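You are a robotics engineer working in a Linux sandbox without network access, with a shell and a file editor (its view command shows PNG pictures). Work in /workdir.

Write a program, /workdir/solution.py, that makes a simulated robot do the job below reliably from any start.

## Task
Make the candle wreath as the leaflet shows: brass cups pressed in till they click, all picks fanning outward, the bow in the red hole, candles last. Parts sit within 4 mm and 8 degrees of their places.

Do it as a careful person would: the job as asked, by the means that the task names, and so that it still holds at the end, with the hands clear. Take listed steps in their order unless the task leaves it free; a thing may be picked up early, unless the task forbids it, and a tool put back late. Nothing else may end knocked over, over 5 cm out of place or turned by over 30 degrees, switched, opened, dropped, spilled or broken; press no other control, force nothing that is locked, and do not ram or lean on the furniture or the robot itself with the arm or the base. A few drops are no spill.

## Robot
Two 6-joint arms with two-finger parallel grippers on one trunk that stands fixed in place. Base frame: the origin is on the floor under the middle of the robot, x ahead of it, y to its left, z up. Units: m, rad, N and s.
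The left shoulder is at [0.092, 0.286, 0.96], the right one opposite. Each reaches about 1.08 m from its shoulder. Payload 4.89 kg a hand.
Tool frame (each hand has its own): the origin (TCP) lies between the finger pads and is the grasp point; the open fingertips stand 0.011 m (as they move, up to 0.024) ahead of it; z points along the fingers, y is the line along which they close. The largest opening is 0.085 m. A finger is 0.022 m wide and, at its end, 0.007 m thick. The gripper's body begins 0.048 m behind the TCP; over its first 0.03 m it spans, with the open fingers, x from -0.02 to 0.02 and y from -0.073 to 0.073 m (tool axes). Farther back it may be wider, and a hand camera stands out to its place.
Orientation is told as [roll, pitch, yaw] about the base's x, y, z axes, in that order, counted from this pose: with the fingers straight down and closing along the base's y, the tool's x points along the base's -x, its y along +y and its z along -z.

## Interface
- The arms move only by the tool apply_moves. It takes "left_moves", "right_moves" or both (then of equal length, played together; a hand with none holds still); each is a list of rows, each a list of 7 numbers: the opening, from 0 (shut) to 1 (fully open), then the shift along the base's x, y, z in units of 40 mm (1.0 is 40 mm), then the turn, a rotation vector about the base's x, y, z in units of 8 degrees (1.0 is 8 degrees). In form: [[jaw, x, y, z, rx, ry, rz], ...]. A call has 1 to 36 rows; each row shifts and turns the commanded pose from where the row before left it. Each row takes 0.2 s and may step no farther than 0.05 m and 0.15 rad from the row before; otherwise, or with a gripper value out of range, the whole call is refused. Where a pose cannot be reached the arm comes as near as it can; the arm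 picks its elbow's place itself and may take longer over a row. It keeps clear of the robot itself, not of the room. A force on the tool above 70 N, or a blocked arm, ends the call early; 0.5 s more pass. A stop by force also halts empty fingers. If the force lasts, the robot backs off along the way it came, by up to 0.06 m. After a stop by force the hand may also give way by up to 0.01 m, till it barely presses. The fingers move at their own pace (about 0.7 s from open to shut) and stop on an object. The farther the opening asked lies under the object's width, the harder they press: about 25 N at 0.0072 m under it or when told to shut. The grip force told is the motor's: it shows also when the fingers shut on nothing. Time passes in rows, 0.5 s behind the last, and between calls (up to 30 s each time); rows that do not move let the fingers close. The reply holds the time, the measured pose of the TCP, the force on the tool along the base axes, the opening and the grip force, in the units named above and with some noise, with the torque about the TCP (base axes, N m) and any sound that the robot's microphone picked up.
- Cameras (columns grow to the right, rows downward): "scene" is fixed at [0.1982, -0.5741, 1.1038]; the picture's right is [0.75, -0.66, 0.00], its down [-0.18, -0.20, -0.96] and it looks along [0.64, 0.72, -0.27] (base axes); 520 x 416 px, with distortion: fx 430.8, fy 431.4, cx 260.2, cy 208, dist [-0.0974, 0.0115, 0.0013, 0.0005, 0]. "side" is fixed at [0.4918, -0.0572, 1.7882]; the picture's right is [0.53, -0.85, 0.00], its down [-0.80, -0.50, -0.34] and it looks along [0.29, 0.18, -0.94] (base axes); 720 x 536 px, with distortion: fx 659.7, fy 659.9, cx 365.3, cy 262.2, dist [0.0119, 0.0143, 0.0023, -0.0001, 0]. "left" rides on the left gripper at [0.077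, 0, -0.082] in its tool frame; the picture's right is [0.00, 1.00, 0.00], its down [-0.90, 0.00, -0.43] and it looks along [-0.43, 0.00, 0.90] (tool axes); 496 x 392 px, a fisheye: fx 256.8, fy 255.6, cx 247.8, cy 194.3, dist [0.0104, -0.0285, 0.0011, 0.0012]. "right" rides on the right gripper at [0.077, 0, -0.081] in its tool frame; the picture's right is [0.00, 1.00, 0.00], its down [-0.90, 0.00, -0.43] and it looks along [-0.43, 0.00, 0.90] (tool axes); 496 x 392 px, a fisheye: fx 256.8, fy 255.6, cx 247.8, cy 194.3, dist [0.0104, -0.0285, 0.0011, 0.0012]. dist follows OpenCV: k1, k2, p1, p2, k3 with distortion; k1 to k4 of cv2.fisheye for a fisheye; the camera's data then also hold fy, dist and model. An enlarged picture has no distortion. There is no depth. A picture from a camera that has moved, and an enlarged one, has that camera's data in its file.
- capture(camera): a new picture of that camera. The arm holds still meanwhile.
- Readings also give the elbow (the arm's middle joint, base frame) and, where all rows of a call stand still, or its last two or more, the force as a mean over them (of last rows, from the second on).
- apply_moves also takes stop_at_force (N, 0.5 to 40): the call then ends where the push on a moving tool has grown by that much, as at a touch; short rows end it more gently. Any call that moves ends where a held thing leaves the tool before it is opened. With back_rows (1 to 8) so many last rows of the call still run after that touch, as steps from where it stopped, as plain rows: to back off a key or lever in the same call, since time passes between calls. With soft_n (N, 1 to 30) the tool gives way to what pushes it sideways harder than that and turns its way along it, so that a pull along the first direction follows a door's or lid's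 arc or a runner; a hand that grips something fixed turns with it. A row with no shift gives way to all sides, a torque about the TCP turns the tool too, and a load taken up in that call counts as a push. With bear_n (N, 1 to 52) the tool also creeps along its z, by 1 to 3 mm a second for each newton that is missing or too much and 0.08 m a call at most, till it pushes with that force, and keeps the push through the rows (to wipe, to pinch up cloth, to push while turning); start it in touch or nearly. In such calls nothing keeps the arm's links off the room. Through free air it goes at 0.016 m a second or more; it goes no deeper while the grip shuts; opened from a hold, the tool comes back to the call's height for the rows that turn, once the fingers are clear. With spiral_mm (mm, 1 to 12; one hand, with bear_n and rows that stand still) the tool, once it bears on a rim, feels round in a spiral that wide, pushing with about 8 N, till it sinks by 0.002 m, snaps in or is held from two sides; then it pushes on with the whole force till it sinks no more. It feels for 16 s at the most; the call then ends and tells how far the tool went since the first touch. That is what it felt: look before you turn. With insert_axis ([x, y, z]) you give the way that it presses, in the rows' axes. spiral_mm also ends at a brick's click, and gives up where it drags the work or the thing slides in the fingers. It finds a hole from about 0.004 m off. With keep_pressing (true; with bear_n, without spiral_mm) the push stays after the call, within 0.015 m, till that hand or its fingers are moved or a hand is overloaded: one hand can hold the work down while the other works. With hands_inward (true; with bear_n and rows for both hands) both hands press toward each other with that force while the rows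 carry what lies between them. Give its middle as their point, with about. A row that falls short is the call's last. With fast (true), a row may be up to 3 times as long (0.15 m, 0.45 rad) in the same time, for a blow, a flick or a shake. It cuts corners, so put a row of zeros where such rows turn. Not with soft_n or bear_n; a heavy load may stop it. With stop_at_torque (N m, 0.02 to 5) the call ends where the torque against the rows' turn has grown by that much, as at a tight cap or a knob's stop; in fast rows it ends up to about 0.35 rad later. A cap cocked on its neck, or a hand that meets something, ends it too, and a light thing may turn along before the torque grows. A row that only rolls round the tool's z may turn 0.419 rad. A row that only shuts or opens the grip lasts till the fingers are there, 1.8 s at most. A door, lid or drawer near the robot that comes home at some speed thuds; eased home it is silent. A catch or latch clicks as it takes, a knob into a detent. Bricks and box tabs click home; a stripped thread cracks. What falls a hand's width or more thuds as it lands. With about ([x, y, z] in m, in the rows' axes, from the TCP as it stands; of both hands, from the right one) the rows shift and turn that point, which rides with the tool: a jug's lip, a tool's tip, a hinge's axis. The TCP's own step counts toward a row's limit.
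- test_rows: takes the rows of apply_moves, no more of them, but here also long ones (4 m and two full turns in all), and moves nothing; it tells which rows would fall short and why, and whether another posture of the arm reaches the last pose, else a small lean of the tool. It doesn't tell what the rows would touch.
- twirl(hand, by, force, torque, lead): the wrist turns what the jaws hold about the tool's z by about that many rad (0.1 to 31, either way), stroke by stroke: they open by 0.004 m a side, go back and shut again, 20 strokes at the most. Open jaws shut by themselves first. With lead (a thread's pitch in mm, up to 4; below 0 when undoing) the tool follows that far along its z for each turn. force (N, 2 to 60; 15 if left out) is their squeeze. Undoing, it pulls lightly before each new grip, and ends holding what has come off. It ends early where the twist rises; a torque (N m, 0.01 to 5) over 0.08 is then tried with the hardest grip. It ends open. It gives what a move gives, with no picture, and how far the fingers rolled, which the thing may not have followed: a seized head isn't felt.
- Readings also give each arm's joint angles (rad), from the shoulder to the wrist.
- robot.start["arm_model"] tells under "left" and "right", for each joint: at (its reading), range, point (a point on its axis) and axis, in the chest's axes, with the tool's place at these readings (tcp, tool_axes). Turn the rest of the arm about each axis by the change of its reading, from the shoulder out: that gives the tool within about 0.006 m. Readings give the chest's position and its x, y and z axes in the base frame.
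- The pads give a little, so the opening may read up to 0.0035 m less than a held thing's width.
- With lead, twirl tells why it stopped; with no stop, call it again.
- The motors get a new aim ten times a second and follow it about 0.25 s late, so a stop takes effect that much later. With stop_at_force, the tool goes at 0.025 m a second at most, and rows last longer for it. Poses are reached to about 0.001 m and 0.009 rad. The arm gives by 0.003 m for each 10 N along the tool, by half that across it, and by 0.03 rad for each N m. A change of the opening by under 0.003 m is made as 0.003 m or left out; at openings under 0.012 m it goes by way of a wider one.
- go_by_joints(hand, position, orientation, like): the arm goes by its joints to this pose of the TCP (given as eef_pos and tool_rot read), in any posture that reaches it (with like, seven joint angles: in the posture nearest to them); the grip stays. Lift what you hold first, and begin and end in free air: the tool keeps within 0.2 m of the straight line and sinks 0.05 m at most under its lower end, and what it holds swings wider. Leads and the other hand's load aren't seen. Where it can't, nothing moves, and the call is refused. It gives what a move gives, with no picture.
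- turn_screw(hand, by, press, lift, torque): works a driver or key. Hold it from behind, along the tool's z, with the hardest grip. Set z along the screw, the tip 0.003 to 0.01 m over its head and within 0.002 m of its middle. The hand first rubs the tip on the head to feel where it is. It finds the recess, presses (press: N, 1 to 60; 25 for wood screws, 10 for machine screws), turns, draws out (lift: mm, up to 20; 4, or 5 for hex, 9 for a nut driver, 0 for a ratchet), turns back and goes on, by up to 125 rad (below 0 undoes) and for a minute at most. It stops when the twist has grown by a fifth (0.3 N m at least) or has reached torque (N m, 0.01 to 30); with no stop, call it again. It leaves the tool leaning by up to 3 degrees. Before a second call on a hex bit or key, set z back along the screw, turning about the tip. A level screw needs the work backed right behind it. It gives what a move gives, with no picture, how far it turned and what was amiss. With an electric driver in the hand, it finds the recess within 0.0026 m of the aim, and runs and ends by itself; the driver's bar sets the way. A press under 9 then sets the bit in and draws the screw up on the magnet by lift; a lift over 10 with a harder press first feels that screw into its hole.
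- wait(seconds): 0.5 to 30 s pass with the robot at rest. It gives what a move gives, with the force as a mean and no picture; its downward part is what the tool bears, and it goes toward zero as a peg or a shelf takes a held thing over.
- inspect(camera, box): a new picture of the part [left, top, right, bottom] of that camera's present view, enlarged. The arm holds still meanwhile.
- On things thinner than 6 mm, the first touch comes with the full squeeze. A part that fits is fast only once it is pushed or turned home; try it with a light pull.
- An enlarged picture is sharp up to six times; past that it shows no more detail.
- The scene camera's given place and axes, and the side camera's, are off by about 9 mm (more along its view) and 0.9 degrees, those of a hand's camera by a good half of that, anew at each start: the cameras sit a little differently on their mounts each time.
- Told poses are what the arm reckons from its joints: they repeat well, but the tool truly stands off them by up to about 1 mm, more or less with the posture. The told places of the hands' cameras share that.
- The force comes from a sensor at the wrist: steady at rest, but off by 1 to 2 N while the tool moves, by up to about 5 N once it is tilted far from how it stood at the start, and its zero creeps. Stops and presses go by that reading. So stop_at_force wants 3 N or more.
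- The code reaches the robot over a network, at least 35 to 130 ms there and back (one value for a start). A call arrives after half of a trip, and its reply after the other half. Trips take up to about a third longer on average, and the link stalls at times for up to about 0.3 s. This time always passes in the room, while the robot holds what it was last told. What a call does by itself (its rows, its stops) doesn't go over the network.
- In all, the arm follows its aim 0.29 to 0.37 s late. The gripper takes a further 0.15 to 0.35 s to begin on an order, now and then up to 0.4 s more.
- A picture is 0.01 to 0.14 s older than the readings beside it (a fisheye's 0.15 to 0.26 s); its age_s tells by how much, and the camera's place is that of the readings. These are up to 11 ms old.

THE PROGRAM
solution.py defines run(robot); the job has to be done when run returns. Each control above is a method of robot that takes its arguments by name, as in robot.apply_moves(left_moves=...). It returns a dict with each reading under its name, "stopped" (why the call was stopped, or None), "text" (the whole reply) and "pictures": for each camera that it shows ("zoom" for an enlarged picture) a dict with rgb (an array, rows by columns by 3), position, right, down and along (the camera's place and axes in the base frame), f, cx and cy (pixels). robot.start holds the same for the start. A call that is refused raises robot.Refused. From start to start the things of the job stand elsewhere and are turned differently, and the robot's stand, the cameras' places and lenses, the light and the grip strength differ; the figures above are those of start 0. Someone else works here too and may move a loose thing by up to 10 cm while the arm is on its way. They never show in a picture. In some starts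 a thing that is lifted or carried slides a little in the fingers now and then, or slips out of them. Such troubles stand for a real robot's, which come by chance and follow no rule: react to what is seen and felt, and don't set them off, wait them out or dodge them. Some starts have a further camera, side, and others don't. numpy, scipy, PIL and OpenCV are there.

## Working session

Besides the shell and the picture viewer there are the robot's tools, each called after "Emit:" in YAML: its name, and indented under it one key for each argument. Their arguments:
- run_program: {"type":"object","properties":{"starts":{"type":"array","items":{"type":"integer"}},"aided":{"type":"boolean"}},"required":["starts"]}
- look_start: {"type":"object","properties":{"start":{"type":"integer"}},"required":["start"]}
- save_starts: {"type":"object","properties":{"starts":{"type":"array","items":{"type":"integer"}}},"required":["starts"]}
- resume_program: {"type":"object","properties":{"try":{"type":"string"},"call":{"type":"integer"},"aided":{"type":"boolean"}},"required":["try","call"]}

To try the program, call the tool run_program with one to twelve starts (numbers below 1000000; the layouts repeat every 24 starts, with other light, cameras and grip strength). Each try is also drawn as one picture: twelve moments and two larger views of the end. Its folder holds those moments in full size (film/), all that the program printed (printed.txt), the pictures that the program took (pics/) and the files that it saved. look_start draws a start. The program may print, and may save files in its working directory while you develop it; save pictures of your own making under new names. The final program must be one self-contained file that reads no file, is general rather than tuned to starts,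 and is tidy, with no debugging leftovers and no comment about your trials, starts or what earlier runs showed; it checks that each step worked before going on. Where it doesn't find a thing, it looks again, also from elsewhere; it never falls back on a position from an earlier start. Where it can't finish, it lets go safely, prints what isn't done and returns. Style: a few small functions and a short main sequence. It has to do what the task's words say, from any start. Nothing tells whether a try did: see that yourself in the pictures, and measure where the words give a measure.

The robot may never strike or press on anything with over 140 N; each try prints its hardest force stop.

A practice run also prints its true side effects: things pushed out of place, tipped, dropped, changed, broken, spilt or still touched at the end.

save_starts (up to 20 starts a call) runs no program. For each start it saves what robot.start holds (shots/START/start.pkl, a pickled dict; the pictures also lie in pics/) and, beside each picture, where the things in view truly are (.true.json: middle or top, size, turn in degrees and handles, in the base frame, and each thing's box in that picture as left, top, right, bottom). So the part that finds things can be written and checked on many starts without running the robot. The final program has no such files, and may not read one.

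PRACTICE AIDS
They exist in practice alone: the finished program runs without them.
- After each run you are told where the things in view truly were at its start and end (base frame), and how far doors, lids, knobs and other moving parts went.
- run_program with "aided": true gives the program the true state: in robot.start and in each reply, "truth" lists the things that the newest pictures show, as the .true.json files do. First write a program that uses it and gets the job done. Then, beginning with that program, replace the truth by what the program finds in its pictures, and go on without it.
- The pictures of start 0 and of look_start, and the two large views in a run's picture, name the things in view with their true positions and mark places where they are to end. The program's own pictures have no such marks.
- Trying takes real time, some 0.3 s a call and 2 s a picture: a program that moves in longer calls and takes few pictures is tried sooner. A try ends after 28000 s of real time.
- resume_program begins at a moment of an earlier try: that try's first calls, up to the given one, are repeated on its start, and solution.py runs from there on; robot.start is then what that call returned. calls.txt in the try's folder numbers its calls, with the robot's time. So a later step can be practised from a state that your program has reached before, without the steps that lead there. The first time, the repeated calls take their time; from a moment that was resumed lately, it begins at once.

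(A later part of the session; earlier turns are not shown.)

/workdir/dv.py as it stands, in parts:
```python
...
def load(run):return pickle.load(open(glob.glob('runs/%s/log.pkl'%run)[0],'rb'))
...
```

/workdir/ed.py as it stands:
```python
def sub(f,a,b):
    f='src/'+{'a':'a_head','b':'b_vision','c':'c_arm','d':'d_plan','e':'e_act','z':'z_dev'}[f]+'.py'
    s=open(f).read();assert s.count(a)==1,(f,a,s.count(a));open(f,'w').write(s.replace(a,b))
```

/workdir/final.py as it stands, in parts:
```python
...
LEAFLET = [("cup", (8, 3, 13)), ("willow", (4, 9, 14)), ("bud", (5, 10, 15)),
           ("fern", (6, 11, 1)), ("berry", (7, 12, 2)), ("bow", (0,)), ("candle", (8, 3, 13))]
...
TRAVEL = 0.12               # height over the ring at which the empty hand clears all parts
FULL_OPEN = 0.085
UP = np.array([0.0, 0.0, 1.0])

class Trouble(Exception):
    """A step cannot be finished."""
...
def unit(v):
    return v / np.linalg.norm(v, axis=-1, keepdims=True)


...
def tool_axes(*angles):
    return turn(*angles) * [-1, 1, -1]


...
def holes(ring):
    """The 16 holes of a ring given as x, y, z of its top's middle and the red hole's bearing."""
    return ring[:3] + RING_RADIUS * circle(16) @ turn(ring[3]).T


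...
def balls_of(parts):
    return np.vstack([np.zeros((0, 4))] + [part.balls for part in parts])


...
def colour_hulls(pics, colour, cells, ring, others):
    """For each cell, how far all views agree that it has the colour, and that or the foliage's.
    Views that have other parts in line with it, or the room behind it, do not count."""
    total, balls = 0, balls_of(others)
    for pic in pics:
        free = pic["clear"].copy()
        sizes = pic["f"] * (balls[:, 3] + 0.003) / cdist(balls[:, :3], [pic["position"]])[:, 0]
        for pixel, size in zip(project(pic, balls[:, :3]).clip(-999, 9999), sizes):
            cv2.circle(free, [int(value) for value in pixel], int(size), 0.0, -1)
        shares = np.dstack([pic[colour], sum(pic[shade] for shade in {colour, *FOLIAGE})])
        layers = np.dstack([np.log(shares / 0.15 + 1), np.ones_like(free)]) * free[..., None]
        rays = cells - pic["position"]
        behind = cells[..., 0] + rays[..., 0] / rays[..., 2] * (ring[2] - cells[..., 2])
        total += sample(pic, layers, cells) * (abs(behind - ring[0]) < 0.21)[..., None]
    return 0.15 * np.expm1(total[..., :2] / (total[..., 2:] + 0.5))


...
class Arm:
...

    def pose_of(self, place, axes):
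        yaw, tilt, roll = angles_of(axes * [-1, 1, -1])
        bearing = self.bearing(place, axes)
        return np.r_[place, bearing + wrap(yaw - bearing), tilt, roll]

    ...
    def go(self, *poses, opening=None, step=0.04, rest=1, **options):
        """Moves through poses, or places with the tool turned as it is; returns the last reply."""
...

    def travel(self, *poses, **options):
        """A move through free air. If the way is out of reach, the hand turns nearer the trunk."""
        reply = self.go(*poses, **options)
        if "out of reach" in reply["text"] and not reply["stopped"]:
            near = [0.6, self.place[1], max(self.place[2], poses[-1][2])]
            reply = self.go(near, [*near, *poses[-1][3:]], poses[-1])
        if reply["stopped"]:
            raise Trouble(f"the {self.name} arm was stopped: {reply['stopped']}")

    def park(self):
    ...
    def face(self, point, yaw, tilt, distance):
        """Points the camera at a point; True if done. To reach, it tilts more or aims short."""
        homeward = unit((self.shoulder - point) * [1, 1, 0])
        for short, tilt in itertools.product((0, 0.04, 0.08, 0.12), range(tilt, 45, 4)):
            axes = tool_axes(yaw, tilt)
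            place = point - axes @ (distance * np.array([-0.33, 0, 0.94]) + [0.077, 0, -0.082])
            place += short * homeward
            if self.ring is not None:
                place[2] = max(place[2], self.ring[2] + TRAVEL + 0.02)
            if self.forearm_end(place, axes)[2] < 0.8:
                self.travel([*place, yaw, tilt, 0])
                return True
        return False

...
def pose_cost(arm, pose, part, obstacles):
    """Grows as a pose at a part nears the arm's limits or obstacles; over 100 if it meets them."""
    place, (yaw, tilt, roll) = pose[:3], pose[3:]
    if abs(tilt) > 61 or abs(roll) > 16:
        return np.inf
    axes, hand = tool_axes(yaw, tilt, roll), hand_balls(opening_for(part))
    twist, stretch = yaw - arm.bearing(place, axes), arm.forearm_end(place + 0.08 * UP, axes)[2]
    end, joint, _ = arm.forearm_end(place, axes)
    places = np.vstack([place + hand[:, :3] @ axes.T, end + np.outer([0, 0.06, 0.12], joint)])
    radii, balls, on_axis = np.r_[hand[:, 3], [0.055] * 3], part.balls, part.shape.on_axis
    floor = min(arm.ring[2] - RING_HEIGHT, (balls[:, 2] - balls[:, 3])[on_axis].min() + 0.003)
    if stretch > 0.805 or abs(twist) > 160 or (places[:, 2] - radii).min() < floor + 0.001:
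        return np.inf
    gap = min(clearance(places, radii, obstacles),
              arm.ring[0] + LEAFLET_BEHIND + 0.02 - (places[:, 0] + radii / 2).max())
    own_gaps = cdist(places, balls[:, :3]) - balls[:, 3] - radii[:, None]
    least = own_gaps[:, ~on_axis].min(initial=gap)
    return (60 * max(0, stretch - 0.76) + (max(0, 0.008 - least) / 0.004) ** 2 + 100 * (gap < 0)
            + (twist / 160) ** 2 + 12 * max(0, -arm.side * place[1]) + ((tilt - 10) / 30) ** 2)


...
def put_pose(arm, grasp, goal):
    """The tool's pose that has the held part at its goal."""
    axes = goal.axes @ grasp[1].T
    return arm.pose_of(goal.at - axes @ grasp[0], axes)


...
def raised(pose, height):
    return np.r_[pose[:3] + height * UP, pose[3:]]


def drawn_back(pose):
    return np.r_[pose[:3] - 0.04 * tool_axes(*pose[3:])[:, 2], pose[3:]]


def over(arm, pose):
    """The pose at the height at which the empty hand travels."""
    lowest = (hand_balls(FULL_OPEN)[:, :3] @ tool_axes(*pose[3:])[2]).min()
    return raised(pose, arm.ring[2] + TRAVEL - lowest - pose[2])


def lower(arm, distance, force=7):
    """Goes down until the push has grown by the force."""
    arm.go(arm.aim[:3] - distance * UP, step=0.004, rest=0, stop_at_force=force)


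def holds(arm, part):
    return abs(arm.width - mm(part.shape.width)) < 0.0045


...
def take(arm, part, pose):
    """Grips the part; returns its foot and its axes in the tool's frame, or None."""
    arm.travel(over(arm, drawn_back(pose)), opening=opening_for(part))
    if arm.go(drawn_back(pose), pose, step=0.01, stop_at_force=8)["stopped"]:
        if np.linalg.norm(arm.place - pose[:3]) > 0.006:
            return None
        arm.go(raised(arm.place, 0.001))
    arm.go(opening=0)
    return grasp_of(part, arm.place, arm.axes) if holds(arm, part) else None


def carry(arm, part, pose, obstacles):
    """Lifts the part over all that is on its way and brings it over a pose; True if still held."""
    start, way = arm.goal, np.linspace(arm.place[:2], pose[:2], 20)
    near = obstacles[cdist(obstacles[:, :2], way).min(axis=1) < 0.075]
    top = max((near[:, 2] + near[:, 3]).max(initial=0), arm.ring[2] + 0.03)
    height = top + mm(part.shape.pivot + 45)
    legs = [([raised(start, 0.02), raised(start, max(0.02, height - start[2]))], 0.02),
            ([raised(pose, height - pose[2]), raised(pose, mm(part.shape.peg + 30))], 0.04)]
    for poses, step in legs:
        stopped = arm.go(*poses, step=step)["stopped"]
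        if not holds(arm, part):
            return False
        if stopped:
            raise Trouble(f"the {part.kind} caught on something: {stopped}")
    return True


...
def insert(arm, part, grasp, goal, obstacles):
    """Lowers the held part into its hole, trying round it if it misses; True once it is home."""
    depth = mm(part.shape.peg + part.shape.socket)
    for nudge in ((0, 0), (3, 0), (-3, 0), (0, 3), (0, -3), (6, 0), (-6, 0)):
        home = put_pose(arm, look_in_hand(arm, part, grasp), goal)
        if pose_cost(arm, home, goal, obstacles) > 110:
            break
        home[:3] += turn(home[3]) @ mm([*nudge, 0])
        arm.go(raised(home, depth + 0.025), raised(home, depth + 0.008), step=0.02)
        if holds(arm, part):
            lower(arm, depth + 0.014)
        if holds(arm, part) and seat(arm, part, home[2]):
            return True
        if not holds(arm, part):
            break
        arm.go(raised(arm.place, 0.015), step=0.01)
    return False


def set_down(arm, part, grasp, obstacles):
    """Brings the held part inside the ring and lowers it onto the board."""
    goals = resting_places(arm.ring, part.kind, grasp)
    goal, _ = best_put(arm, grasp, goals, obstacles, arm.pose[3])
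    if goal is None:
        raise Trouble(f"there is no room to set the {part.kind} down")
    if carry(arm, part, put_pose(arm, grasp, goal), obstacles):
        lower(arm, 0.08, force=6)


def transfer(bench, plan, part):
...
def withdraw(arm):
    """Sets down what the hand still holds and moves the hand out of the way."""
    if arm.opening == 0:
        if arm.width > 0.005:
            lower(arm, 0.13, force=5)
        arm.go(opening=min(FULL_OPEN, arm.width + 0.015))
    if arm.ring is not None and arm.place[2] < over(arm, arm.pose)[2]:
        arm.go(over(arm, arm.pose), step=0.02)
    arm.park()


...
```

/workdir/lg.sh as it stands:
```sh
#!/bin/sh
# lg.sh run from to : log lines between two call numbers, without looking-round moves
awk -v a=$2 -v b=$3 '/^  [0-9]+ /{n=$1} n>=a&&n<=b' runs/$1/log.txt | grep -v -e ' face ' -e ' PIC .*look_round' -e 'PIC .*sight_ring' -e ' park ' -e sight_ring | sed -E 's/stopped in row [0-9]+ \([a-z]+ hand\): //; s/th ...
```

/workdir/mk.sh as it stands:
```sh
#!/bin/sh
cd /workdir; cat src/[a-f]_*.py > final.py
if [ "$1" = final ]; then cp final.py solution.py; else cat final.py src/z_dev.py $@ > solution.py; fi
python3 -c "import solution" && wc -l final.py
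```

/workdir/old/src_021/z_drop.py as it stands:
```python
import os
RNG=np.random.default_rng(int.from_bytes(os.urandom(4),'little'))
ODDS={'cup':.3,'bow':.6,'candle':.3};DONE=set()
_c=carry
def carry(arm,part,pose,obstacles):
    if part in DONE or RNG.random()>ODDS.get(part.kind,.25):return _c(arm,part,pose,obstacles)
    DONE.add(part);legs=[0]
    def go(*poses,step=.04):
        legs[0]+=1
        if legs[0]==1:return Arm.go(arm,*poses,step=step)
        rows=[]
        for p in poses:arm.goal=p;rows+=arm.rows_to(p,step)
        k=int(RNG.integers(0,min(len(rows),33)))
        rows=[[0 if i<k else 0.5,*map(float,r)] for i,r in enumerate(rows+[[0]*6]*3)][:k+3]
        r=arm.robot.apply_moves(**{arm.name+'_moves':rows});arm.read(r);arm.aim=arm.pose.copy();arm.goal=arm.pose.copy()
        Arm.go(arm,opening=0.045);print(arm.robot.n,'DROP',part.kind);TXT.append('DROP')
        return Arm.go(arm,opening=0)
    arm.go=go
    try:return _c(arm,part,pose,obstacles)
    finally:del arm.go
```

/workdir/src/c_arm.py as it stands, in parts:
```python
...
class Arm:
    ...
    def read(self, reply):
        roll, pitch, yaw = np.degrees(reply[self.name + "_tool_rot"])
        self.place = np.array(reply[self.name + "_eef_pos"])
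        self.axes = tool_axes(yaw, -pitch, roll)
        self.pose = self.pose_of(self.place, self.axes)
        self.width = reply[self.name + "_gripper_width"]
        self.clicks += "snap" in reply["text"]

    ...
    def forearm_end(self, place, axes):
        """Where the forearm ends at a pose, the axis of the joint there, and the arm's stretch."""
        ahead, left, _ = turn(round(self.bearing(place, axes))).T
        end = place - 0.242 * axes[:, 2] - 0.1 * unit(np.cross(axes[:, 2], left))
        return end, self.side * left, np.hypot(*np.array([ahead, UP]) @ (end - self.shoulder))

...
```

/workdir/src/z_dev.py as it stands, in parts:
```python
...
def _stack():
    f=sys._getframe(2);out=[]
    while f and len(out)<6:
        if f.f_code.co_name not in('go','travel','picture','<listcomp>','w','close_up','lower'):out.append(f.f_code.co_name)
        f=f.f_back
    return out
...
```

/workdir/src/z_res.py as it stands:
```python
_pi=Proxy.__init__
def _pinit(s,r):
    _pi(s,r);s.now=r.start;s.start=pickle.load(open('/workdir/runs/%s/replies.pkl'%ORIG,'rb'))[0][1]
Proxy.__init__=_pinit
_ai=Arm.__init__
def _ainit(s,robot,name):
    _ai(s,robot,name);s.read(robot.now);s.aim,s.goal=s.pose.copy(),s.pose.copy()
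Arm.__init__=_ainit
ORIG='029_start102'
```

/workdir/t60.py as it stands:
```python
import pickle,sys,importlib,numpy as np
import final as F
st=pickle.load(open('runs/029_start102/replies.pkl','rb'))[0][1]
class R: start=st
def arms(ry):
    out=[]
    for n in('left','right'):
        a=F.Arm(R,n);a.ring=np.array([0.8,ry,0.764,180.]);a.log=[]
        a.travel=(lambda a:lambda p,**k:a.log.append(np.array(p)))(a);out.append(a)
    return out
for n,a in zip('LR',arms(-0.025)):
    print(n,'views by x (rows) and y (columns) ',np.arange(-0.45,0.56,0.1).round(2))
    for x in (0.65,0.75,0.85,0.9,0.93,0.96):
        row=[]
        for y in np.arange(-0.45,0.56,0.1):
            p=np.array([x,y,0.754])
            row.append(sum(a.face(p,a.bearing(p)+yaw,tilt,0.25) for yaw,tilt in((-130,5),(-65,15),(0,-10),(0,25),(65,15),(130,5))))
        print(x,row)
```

```bash
cd /workdir && ./lg.sh 030_start102 40 200 230
```

```text
  40 PIC 17 ['rack_views', 'survey']
find_parts -> [willow([0.8333, -0.3433, 0.7602] y-90.0 t3 hNone s0.49) cup([0.925, 0.199, 0.7602] y0.0 t0 hNone s0.48) bud([0.6683, -0.3418, 0.7602] y-90.0 t3 hNone s0.47) cup([0.9262, 0.34, 0.7602] y0.0 t0 hNone s0.46) berry([0.7
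  43 PIC 18 ['rack_views', 'survey']
  45 PIC 19 ['rack_views', 'survey']
  47 PIC 20 ['rack_views', 'survey']
  49 PIC 21 ['rack_views', 'survey']
  52 PIC 22 ['rack_views', 'survey']
  54 PIC 23 ['rack_views', 'survey']
  56 PIC 24 ['rack_views', 'survey']
  58 PIC 25 ['rack_views', 'survey']
find_parts -> [cup([0.9292, 0.3399, 0.7602] y0.0 t0 hNone s0.48) willow([0.8333, -0.3433, 0.7602] y-90.0 t3 hNone s0.47) candle([0.9237, -0.299, 0.7432] y0.0 t0 hNone s0.46) cup([0.928, 0.1989, 0.7602] y0.0 t0 hNone s0.45) bud([0.
choose -> cup([0.9153, 0.1211, 0.7602] y0.0 t0 hNone s0.17) (4.5s)
  60 l 226 look_at [0.8962, 0.1106, 0.9138] [ -0.1 -25.   30.1] F[0.0, 0.3, -0.2] w0.0408   
  61 PIC 26 ['measure', 'look_at']
  63 PIC 27 ['measure', 'look_at']
  65 PIC 28 ['measure', 'look_at']
  67 PIC 29 ['measure', 'look_at']
measure -> None (0.2s)
fit_ring -> [[0.802, -0.024, 0.766, -22.965] [-0.0, -0.0, 0.0, 0.0, 0.0, -0.0]] (1.2s)
find_loose -> cup([0.9335, 0.1247, 0.7577] y70.4 t99 hNone s0.31) (3.9s)
find_loose -> cup([0.9307, 0.1263, 0.7573] y70.4 t99 hNone s0.43) (1.7s)
TRANSFER [cup([0.9307, 0.1263, 0.7573] y70.4 t99 hNone s0.43) plan(right c121.9 [0.921, 0.098, 0.768, -109.613, -48.965, -0.0] -> cup([0.8947, -0.0245, 0.7651] y-20 t0 h8 s0.00))]
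  99 r 300 take [0.9003, 0.0323, 0.9057] [  0.  -11.2  39.5] F[0.6, 0.3, -0.7] w0.0412   right hand out of reach, approached as far as the arm can: row 9 (row 9: joint 3 at its end (1 is at the shoulder); short by 0.002 m and 0.10
  100 r 308 take [0.7943, 0.0552, 0.9089] [  -0.5   48.9 -109.9] F[2.0, 2.2, -1.7] w0.0412   
  101 r 310 take [0.9101, 0.07, 0.9079] [  -0.4   48.9 -109.8] F[2.0, 1.9, -1.4] w0.0412   
  102 r 317 take [0.9207, 0.0984, 0.768] [  -0.3   48.9 -109.8] F[2.3, 1.8, -1.3] w0.0412 <8N  
  103 r 318 take [0.9207, 0.0984, 0.7682] [  -0.3   49.  -109.8] F[2.0, 2.1, -1.1] w0.0260   
take -> [[0.011, 0.0, 0.03] [[-0.643, 0.002, -0.766], [0.003, 1.0, 0.0], [0.766, -0.002, -0.643]]] (0.0s)
  104 r 320 carry [0.9205, 0.0986, 0.855] [  -0.2   48.9 -109.8] F[2.3, 2.3, -2.3] w0.0260   
  105 r 322 carry [0.9128, 0.0767, 0.8541] [  0.3  31.8 -93.8] F[2.1, 0.9, -1.2] w0.0260   right hand out of reach, approached as far as the arm can: row 4 (row 4: joint 3 at its end (1 is at the shoulder); short by 0.003 m and 0.
  106 PIC 45 ['look_in_hand', 'insert']
  107 r 323 insert [0.9116, 0.076, 0.8541] [  0.1  31.4 -93.5] F[1.8, 1.3, -0.8] w0.0260   right hand out of reach, approached as far as the arm can: row 1 (row 1: joint 3 at its end (1 is at the shoulder); short by 0.005 m and 0.
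  108 r 325 insert [0.911, 0.0759, 0.8263] [  0.   31.4 -93.5] F[1.7, 1.2, -0.6] w0.0260 <7N  
  109 r 346 seat [0.9114, 0.0757, 0.7756] [  0.9  31.7 -94.1] F[2.9, 0.6, 6.2] w0.0260 {'bear_n': 12, 'spiral_mm': 4, 'insert_axis': [0, 0, -1]}  the right tool went since the first touch: [-0.0002, 0.0001, 0.0]
  110 r 348 seat [0.9114, 0.0754, 0.7738] [  0.8  32.  -92.8] F[1.8, 1.1, -1.1] w0.0260 <22N TOUCH
  111 r 350 seat [0.9114, 0.0752, 0.7712] [  0.5  32.7 -93. ] F[-5.8, -4.4, 25.9] w0.0260 <35N  
seat -> False (0.0s)
  112 r 352 insert [0.91, 0.0755, 0.7861] [  0.2  31.4 -93.5] F[1.6, 0.9, -1.1] w0.0260   
  113 PIC 46 ['look_in_hand', 'insert']
SHIFT cup [ 0.  0. -4.] 0
  114 r 353 insert [0.9061, 0.0702, 0.7887] [  0.8  27.2 -89.9] F[1.5, 1.4, -1.2] w0.0260   right hand out of reach, approached as far as the arm can: row 2 (row 2: joint 3 at its end (1 is at the shoulder); short by 0.005 m and 0
  115 r 355 insert [0.906, 0.0698, 0.7733] [  0.8  27.3 -89.9] F[1.5, 1.1, 1.8] w0.0260 <7N TOUCH
  116 r 357 seat [0.9065, 0.07, 0.7732] [  1.   27.7 -89.3] F[0.0, 2.3, 2.6] w0.0260 <22N TOUCH
  117 r 359 seat [0.9074, 0.069, 0.7712] [  1.4  28.7 -89.1] F[-5.7, -3.7, 28.0] w0.0260 <35N  
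seat -> False (0.0s)
  118 r 361 insert [0.9068, 0.0692, 0.7851] [  1.   27.3 -89.7] F[0.9, 1.2, -1.0] w0.0260   
  119 PIC 47 ['look_in_hand', 'insert']
  120 r 362 insert [0.9053, 0.067, 0.7857] [  1.   26.3 -88.8] F[1.7, 1.3, -1.2] w0.0260   right hand out of reach, approached as far as the arm can: row 1 (row 1: joint 3 at its end (1 is at the shoulder); short by 0.005 m and 0.
  121 r 365 insert [0.9053, 0.0669, 0.7711] [  1.1  26.6 -88.7] F[2.0, 0.9, 0.4] w0.0260 <7N TOUCH
  122 r 366 seat [0.9066, 0.067, 0.7709] [  1.   27.2 -88.4] F[0.8, 0.8, 2.2] w0.0260 <22N TOUCH
  123 r 369 seat [0.9069, 0.0665, 0.7693] [  1.6  27.7 -88.6] F[-4.0, -1.7, 29.8] w0.0256 <35N  
seat -> False (0.0s)
  124 r 370 insert [0.9056, 0.0668, 0.7827] [  1.1  26.5 -88.9] F[1.3, 1.1, -0.8] w0.0256   
  125 PIC 48 ['look_in_hand', 'insert']
SHIFT cup [ 0.  0. -4.] 0
  126 r 372 insert [0.9046, 0.0651, 0.7841] [  1.2  25.8 -87.8] F[1.2, 1.0, -0.5] w0.0256   right hand out of reach, approached as far as the arm can: row 1 (row 1: joint 3 at its end (1 is at the shoulder); short by 0.005 m and 0
  127 r 374 insert [0.9046, 0.0652, 0.7704] [  1.3  25.9 -87.9] F[1.2, 1.2, 1.8] w0.0256 <7N TOUCH
  128 r 376 seat [0.9055, 0.0652, 0.7698] [  1.5  26.3 -87.5] F[1.3, 1.6, 2.1] w0.0256 <22N TOUCH
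  129 r 378 seat [0.9058, 0.0653, 0.769] [  1.7  26.6 -87.7] F[-4.4, -1.6, 31.5] w0.0256 <35N  
seat -> False (0.0s)
  130 r 379 insert [0.904, 0.065, 0.7833] [  1.3  25.3 -88.1] F[1.2, 1.1, -0.5] w0.0256   
  131 PIC 49 ['look_in_hand', 'insert']
  132 r 381 insert [0.9033, 0.0636, 0.7841] [  1.4  24.7 -87. ] F[1.0, 0.9, -1.2] w0.0256   right hand out of reach, approached as far as the arm can: row 1 (row 1: joint 3 at its end (1 is at the shoulder); short by 0.005 m and 0
  133 r 383 insert [0.903, 0.0638, 0.7702] [  1.4  24.7 -87. ] F[0.7, 1.3, 1.4] w0.0256 <7N TOUCH
  134 r 385 seat [0.9041, 0.0639, 0.7701] [  1.7  25.  -86.6] F[0.8, 1.2, 2.1] w0.0256 <22N TOUCH
  135 r 387 seat [0.9045, 0.0635, 0.7691] [  1.8  25.8 -86.9] F[-5.0, -0.8, 32.7] w0.0256 <35N  
seat -> False (0.0s)
  136 r 389 insert [0.9031, 0.0632, 0.7827] [  1.3  24.6 -87.2] F[0.8, 0.7, -0.5] w0.0256   
  137 PIC 50 ['look_in_hand', 'insert']
SHIFT cup [ 0.  0. -7.] 0
  138 r 390 insert [0.9017, 0.0617, 0.7836] [  1.5  23.9 -86.2] F[1.1, 0.9, -0.9] w0.0256   right hand out of reach, approached as far as the arm can: row 1 (row 1: joint 3 at its end (1 is at the shoulder); short by 0.005 m and 0
  139 r 392 insert [0.9017, 0.0626, 0.7735] [  1.5  23.9 -86.2] F[1.3, 1.1, -0.6] w0.0256 <7N TOUCH
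  140 r 394 seat [0.9026, 0.0634, 0.77] [  1.6  24.4 -86.3] F[1.1, 3.1, 2.0] w0.0256 <22N TOUCH
  141 r 396 seat [0.9029, 0.0636, 0.7695] [  2.1  25.  -85.9] F[-4.6, 3.7, 30.8] w0.0256 <35N  
seat -> False (0.0s)
  142 r 398 insert [0.9021, 0.0617, 0.7837] [  1.8  23.7 -85.9] F[1.5, 0.8, -0.6] w0.0256   
  143 PIC 51 ['look_in_hand', 'insert']
SHIFT cup [ 0.  0. -7.] 0
  144 r 399 insert [0.9008, 0.0605, 0.7848] [  1.8  23.  -85.4] F[1.1, 1.3, -0.5] w0.0256   right hand out of reach, approached as far as the arm can: row 1 (row 1: joint 3 at its end (1 is at the shoulder); short by 0.005 m and 0
  145 r 400 insert [0.9009, 0.0614, 0.7768] [  1.8  23.  -85.5] F[1.2, 1.6, 0.8] w0.0256 <7N TOUCH
  146 r 402 seat [0.9012, 0.0632, 0.7709] [  2.   23.5 -85.9] F[2.5, 5.8, -0.8] w0.0256 <22N TOUCH
  147 r 404 seat [0.9016, 0.0628, 0.7696] [  2.1  23.8 -85.3] F[-3.1, 6.4, 28.5] w0.0256 <35N  
seat -> False (0.0s)
  148 r 406 insert [0.9012, 0.06, 0.785] [  1.9  22.8 -85.3] F[1.3, 1.3, -0.7] w0.0256   
insert -> False (0.4s)
  149 PIC 52 ['look_in_hand', 'transfer']
SHIFT cup [ 0.  0. -5.] 0
  150 r 408 carry [0.8995, 0.062, 0.8377] [  2.2  23.6 -86. ] F[1.1, 1.1, -1.2] w0.0256   right hand out of reach, approached as far as the arm can: row 4 (row 4: joint 3 at its end (1 is at the shoulder); short by 0.017 m and 0.0
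  151 r 409 carry [0.8891, 0.0552, 0.8387] [  2.4  18.3 -82.2] F[0.9, 1.0, -0.7] w0.0256   right hand out of reach, approached as far as the arm can: row 2 (row 2: joint 3 at its end (1 is at the shoulder); short by 0.009 m and 0.
  152 r 413 set_down [0.8886, 0.0554, 0.7919] [  2.3  18.4 -82.2] F[1.0, 0.7, 1.4] w0.0256 <6N TOUCH
  153 r 414 let_go [0.8886, 0.0554, 0.792] [  2.3  18.3 -82.2] F[0.8, 0.5, 0.2] w0.0408   
  154 r 417 let_go [0.8875, 0.0417, 0.8958] [  2.7  18.4 -82.2] F[1.2, 1.3, 0.0] w0.0408   right hand out of reach, approached as far as the arm can: row 7 (row 7: joint 3 at its end (1 is at the shoulder); short by 0.017 m and 0.
  155 r 421 let_go [0.8822, 0.0422, 0.9134] [  2.4  18.5 -82.5] F[0.6, 1.0, 0.1] w0.0408   right hand out of reach, approached as far as the arm can: row 17 (row 17: joint 3 at its end (1 is at the shoulder); short by 0.007 m and 
fit_ring -> [[0.801, -0.026, 0.766, 111.524] [0.0, 0.0, 0.0, 0.0, -0.0, 0.0]] (1.2s)
find_loose -> cup([0.9028, -0.0255, 0.7462] y-154.0 t26 hNone s0.27) (4.0s)
find_loose -> cup([0.9026, -0.0379, 0.7579] y140.6 t51 hNone s0.22) (2.3s)
TRANSFER [cup([0.9026, -0.0379, 0.7579] y140.6 t51 hNone s0.22) plan(right c12.2 [0.888, -0.026, 0.792, 140.632, -10.966, -0.0] -> cup([0.8947, -0.0245, 0.7651] y80 t0 h8 s0.00))]
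  193 r 503 take [0.8818, -0.0214, 0.9105] [1.000e-01 1.080e+01 1.404e+02] F[-0.1, -0.3, -0.4] w0.0412   
  194 r 509 take [0.888, -0.0263, 0.7925] [1.000e-01 1.080e+01 1.404e+02] F[-0.1, 0.5, -0.4] w0.0412 <8N  
  195 r 511 take [0.888, -0.0264, 0.7925] [  0.   11.3 140.4] F[-0.3, 0.2, -0.3] w0.0000   
take -> None (0.0s)
  196 r 512 let_go [0.888, -0.0264, 0.7925] [1.000e-01 1.130e+01 1.404e+02] F[-0.2, 0.0, -0.1] w0.0412   
  197 r 514 let_go [0.8821, -0.0213, 0.9107] [  0.   11.3 140.9] F[0.0, 0.2, 0.0] w0.0412   
```

```bash
cd /workdir && cat > show.py <<'E'
import pickle,sys
from PIL import Image,ImageDraw
run,lo,hi=sys.argv[1],int(sys.argv[2]),int(sys.argv[3]);stp=int(sys.argv[4]) if len(sys.argv)>4 else 1
L=pickle.load(open('runs/%s/log.pkl'%run,'rb'))
sel=[(i,p) for i,p in enumerate(L) if lo<=p['n']<=hi][::stp][:20]
W=Image.new('RGB',(5*320,((len(sel)+4)//5)*280))
for k,(i,p) in enumerate(sel):
    im=Image.fromarray(p['rgb']);im.thumbnail((320,280));ImageDraw.Draw(im).text((3,3),'%d n%d %s'%(i,p['n'],p['tag'][0]),fill=(255,0,255));W.paste(im,((k%5)*320,(k//5)*280))
W.save('/tmp/m.png')
E
python show.py 030_start102 140 192; python - <<'E'
import sys;sys.argv=['x']
exec(open('/workdir/t60.py').read().split("for n,a in")[0])
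a=arms(0)[1]
for p,r in(([0.9128,0.0767,0.8541],[0.3,31.8,-93.8]),([0.9003,0.0323,0.9057],[0,-11.2,39.5]),([0.8822,0.0422,0.9134],[2.4,18.5,-82.5])):
    print(a.forearm_end(np.array(p),F.tool_axes(r[2],-r[1],r[0]))[2])
E
grep -h "out of reach" runs/0{1,2}*/log.txt | sed -E 's/^ +[0-9]+ . [0-9]+ ([a-z_]+) .*row [0-9]+: ([^;(]*).*/\1 \2/' | sort | uniq -c | sort -rn | head -20
```

```text
0.8158304785766461
0.8161106361133261
0.8175789524837419
     14 take joint 3 at its end 
      7 let_go joint 3 at its end 
      1 sight_ring joint 3 at its end 
```

View /tmp/m.png

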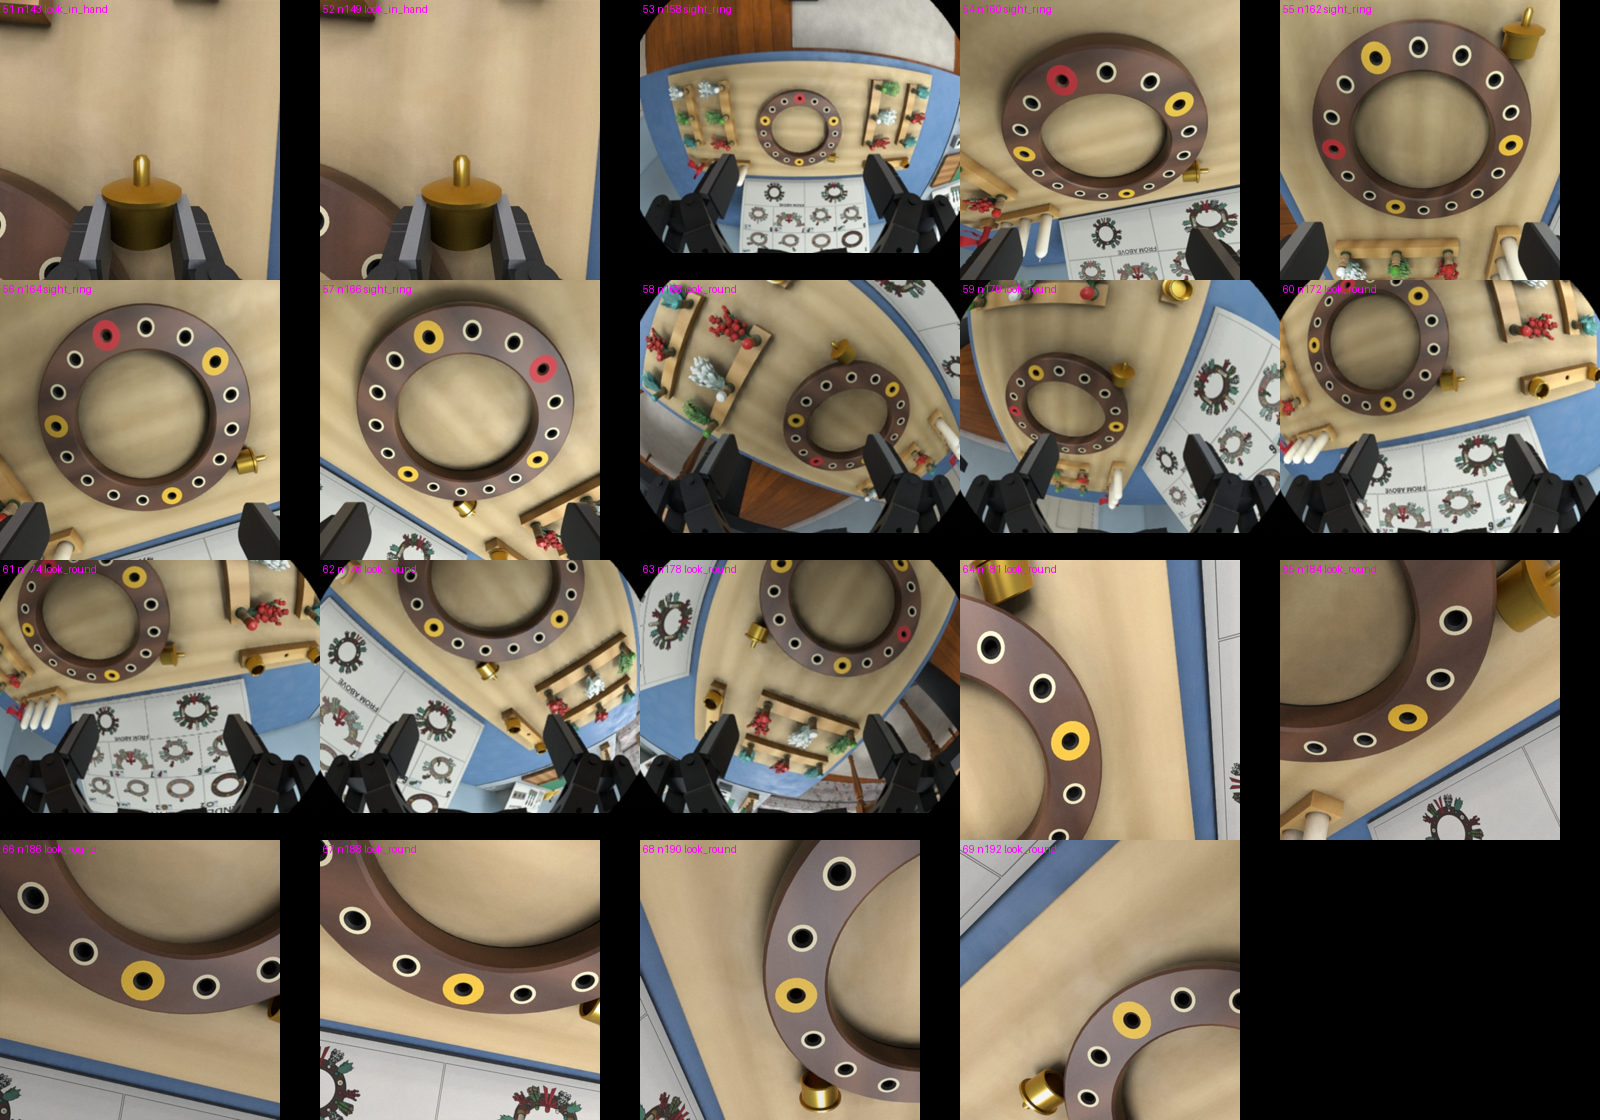

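```bash
cd /workdir && python --version && python - <<'E'
from ed import sub
sub('c','''    def travel(self, *poses, **options):
        """A move through free air. If the way is out of reach, the hand turns nearer the trunk."""
        reply = self.go(*poses, **options)
        if "out of reach" in reply["text"] and not reply["stopped"]:
            near = [0.6, self.place[1], max(self.place[2], poses[-1][2])]
            reply = self.go(near, [*near, *poses[-1][3:]], poses[-1])
        if reply["stopped"]:
            raise Trouble(f"the {self.name} arm was stopped: {reply['stopped']}")
''','''    def glide(self, *poses, **options):
        """Moves through free air, on a way that bends inwards where it would be out of reach."""
        way = []
        for start, end in zip([self.goal, *poses], poses):
            *between, end = np.linspace(start, end, 12)[1:]
            way += [self.drawn_in(pose) for pose in [*filter(self.overreach, between), end]]
        return self.go(*way, **options)

    def travel(self, *poses, **options):
        stopped = self.glide(*poses, **options)["stopped"]
        if stopped:
            raise Trouble(f"the {self.name} arm was stopped: {stopped}")
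''')
sub('c','''    def pose_of(self, place, axes):
''','''    def overreach(self, pose):
        return max(0, self.forearm_end(pose[:3], tool_axes(*pose[3:]))[2] - REACH)

    def drawn_in(self, pose):
        """The pose, brought as much nearer to the shoulder as the arm needs."""
        homeward = unit((self.shoulder - pose[:3]) * [1, 1, 0])
        return np.r_[pose[:3] + 1.2 * self.overreach(pose) * homeward, pose[3:]]

    def is_at(self, pose):
        return np.linalg.norm(self.place - pose[:3]) < 0.006

    def pose_of(self, place, axes):
''')
sub('c','''        homeward = unit((self.shoulder - point) * [1, 1, 0])
        for short, tilt in itertools.product((0, 0.04, 0.08, 0.12), range(tilt, 45, 4)):
''','''        for short, tilt in itertools.product((0, 0.03, 0.06, 0.09), range(tilt, 45, 4)):
''')
sub('c','''            place += short * homeward
''','')
sub('c','''            if self.forearm_end(place, axes)[2] < 0.8:
''','''            if self.overreach([*place, yaw, tilt, 0]) <= short:
''')
sub('a','''FULL_OPEN = 0.085
''','''REACH = 0.805               # from the shoulder to the forearm's end
FULL_OPEN = 0.085
''')
sub('d','stretch > 0.805','stretch > REACH')
sub('e','''    if arm.go(drawn_back(pose), pose, step=0.01, stop_at_force=8)["stopped"]:
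        if np.linalg.norm(arm.place - pose[:3]) > 0.006:
            return None
        arm.go(raised(arm.place, 0.001))
''','''    touched = arm.go(drawn_back(pose), pose, step=0.01, stop_at_force=8)["stopped"]
    if not arm.is_at(pose):
        return None
    if touched:
        arm.go(raised(arm.place, 0.001))
''')
sub('e','''brings it over a pose; True if still held."""
    start, way = arm.goal, np.linspace(arm.place[:2], pose[:2], 20)
''','''brings it over a pose; True once there."""
    start = arm.goal
    way = [arm.drawn_in(raised(between, 0.12))[:2] for between in np.linspace(start, pose, 20)]
''')
sub('e','''        stopped = arm.go(*poses, step=step)["stopped"]
''','''        stopped = arm.glide(*poses, step=step)["stopped"]
''')
sub('e','''caught on something: {stopped}")
    return True
''','''caught on something: {stopped}")
    return arm.is_at(poses[-1])
''')
sub('e','''        arm.go(raised(home, depth + 0.025), raised(home, depth + 0.008), step=0.02)
        if holds(arm, part):
            lower(arm, depth + 0.014)
''','''        arm.glide(raised(home, depth + 0.025), raised(home, depth + 0.008), step=0.02)
        if not (holds(arm, part) and arm.is_at(raised(home, depth + 0.008))):
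            break
        lower(arm, depth + 0.014)
''')
sub('e','''    if carry(arm, part, put_pose(arm, grasp, goal), obstacles):
        lower(arm, 0.08, force=6)
''','''    carry(arm, part, put_pose(arm, grasp, goal), obstacles)
    if holds(arm, part):
        lower(arm, 0.13, force=6)
''')
sub('e','''        arm.go(over(arm, arm.pose), step=0.02)
''','''        arm.glide(over(arm, arm.pose), step=0.02)
''')
sub('b','''    Views that have other parts in line with it, or the room behind it, do not count."""
    total, balls = 0, balls_of(others)
''','''    Views that have other parts, the ring's marks or the room in line with it do not count."""
    marks = np.c_[holes(ring)[[0, *LEAFLET[0][1]]], np.full(4, 0.011)]
    total, balls = 0, np.vstack([marks, balls_of(others)])
''')
E
sed -i "s/'go','travel',/'go','travel','glide',/" src/z_dev.py
./mk.sh src/z_res.py && python t60.py; grep -n "def face" -A14 final.py
```

```text
Python 3.13.15
1236 final.py
L views by x (rows) and y (columns)  [-0.45 -0.35 -0.25 -0.15 -0.05  0.05  0.15  0.25  0.35  0.45  0.55]
0.65 [3, 4, 6, 6, 6, 6, 6, 6, 6, 6, 6]
0.75 [3, 4, 5, 6, 6, 6, 6, 6, 6, 6, 6]
0.85 [2, 3, 4, 4, 6, 6, 6, 6, 6, 6, 6]
0.9 [2, 2, 3, 4, 4, 6, 6, 6, 6, 6, 6]
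0.93 [2, 2, 3, 4, 4, 6, 6, 6, 6, 6, 6]
0.96 [0, 2, 2, 3, 4, 4, 6, 6, 6, 6, 6]
R views by x (rows) and y (columns)  [-0.45 -0.35 -0.25 -0.15 -0.05  0.05  0.15  0.25  0.35  0.45  0.55]
0.65 [6, 6, 6, 6, 6, 6, 6, 6, 4, 3, 2]
0.75 [6, 6, 6, 6, 6, 6, 6, 5, 4, 3, 2]
0.85 [6, 6, 6, 6, 6, 6, 4, 4, 3, 2, 0]
0.9 [6, 6, 6, 6, 6, 4, 4, 3, 2, 2, 0]
0.93 [6, 6, 6, 6, 6, 4, 4, 3, 2, 2, 0]
0.96 [6, 6, 6, 6, 4, 4, 3, 2, 2, 0, 0]
679:    def face(self, point, yaw, tilt, distance):
680-        """Points the camera at a point; True if done. To reach, it tilts more or aims short."""
681-        for short, tilt in itertools.product((0, 0.03, 0.06, 0.09), range(tilt, 45, 4)):
682-            axes = tool_axes(yaw, tilt)
683-            place = point - axes @ (distance * np.array([-0.33, 0, 0.94]) + [0.077, 0, -0.082])
684-            if self.ring is not None:
685-                place[2] = max(place[2], self.ring[2] + TRAVEL + 0.02)
686-            if self.overreach([*place, yaw, tilt, 0]) <= short:
687-                self.travel([*place, yaw, tilt, 0])
688-                return True
689-        return False
690-
691-    def picture(self, point=None, half=85):
692-        """The camera's whole view, or so many pixels round a point enlarged."""
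693-        if point is None:
```

Emit:
resume_program:
  try: "028_start102"
  call: 51
  aided: true

```text
start 102: the program ran to its end; ended at 970 s after 444 calls; force stops 0; side effects: none; picture: runs/031_start102/film.png
truly, at the start (base frame, m): dinner candle middle [0.925, -0.199, 0.79], turned -90.0 degrees; dinner candle middle [0.925, -0.25, 0.79], turned -90.0 degrees; dinner candle middle [0.925, -0.301, 0.79], turned -90.0 degrees; willow pick middle [0.835, 0.326, 0.769], turned 90.0 degrees; willow pick middle [0.833, -0.375, 0.769], turned -90.0 degrees; willow pick middle [0.671, 0.325, 0.769], turned 90.0 degrees; bud pick middle [0.67, -0.376, 0.769], turned -90.0 degrees; bud pick middle [0.67, -0.255, 0.769], turned -90.0 degrees; bud pick middle [0.752, 0.205, 0.769], turned 90.0 degrees; fern pick middle [0.752, -0.256, 0.769], turned -90.0 degrees; fern pick middle [0.752, -0.375, 0.769], turned -90.0 degrees; fern pick middle [0.67, 0.206, 0.769], turned 90.0 degrees; berry pick middle [0.833, -0.256, 0.769], turned -90.0 degrees; berry pick middle [0.753, 0.326, 0.769], turned 90.0 degrees; berry pick middle [0.835, 0.206, 0.769], turned 90.0 degrees; bow pick middle [0.925, -0.386, 0.777], turned -90.0 degrees
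truly, at the end (base frame, m): dinner candle middle [0.894, -0.025, 0.818], turned -73.0 degrees; dinner candle middle [0.764, -0.112, 0.818], turned -70.0 degrees; dinner candle middle [0.763, 0.063, 0.818], turned -90.0 degrees; willow pick middle [0.919, 0.024, 0.773], turned 21.0 degrees; willow pick middle [0.798, -0.154, 0.773], turned -93.0 degrees; willow pick middle [0.709, 0.066, 0.773], turned 135.0 degrees; bud pick middle [0.892, 0.066, 0.773], turned 45.0 degrees; bud pick middle [0.849, -0.144, 0.773], turned -69.0 degrees; bud pick middle [0.68, 0.024, 0.773], turned 158.0 degrees; fern pick middle [0.892, -0.116, 0.773], turned -45.0 degrees; fern pick middle [0.68, -0.073, 0.773], turned -161.0 degrees; fern pick middle [0.85, 0.093, 0.774], turned 66.0 degrees; berry pick middle [0.708, -0.116, 0.773], turned -135.0 degrees; berry pick middle [0.919, -0.074, 0.773], turned -21.0 degrees; berry pick middle [0.8, 0.104, 0.773], turned 91.0 degrees; bow pick middle [0.672, -0.027, 0.781], turned -177.0 degrees
98 again cup t100 s0.42 c122 -> 8
170 again willow t8 s0.82 c1 -> 9
77 SHIFT bud [-0.  3. -3.] 5
89 SHIFT berry [ 2.  2. -1.] 5
The wreath is finished.
```

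```bash
cd /workdir && rm -rf old/src_031 && cp -r src old/src_031 && ./mk.sh src/z_drop.py
```

```text
1236 final.py
```

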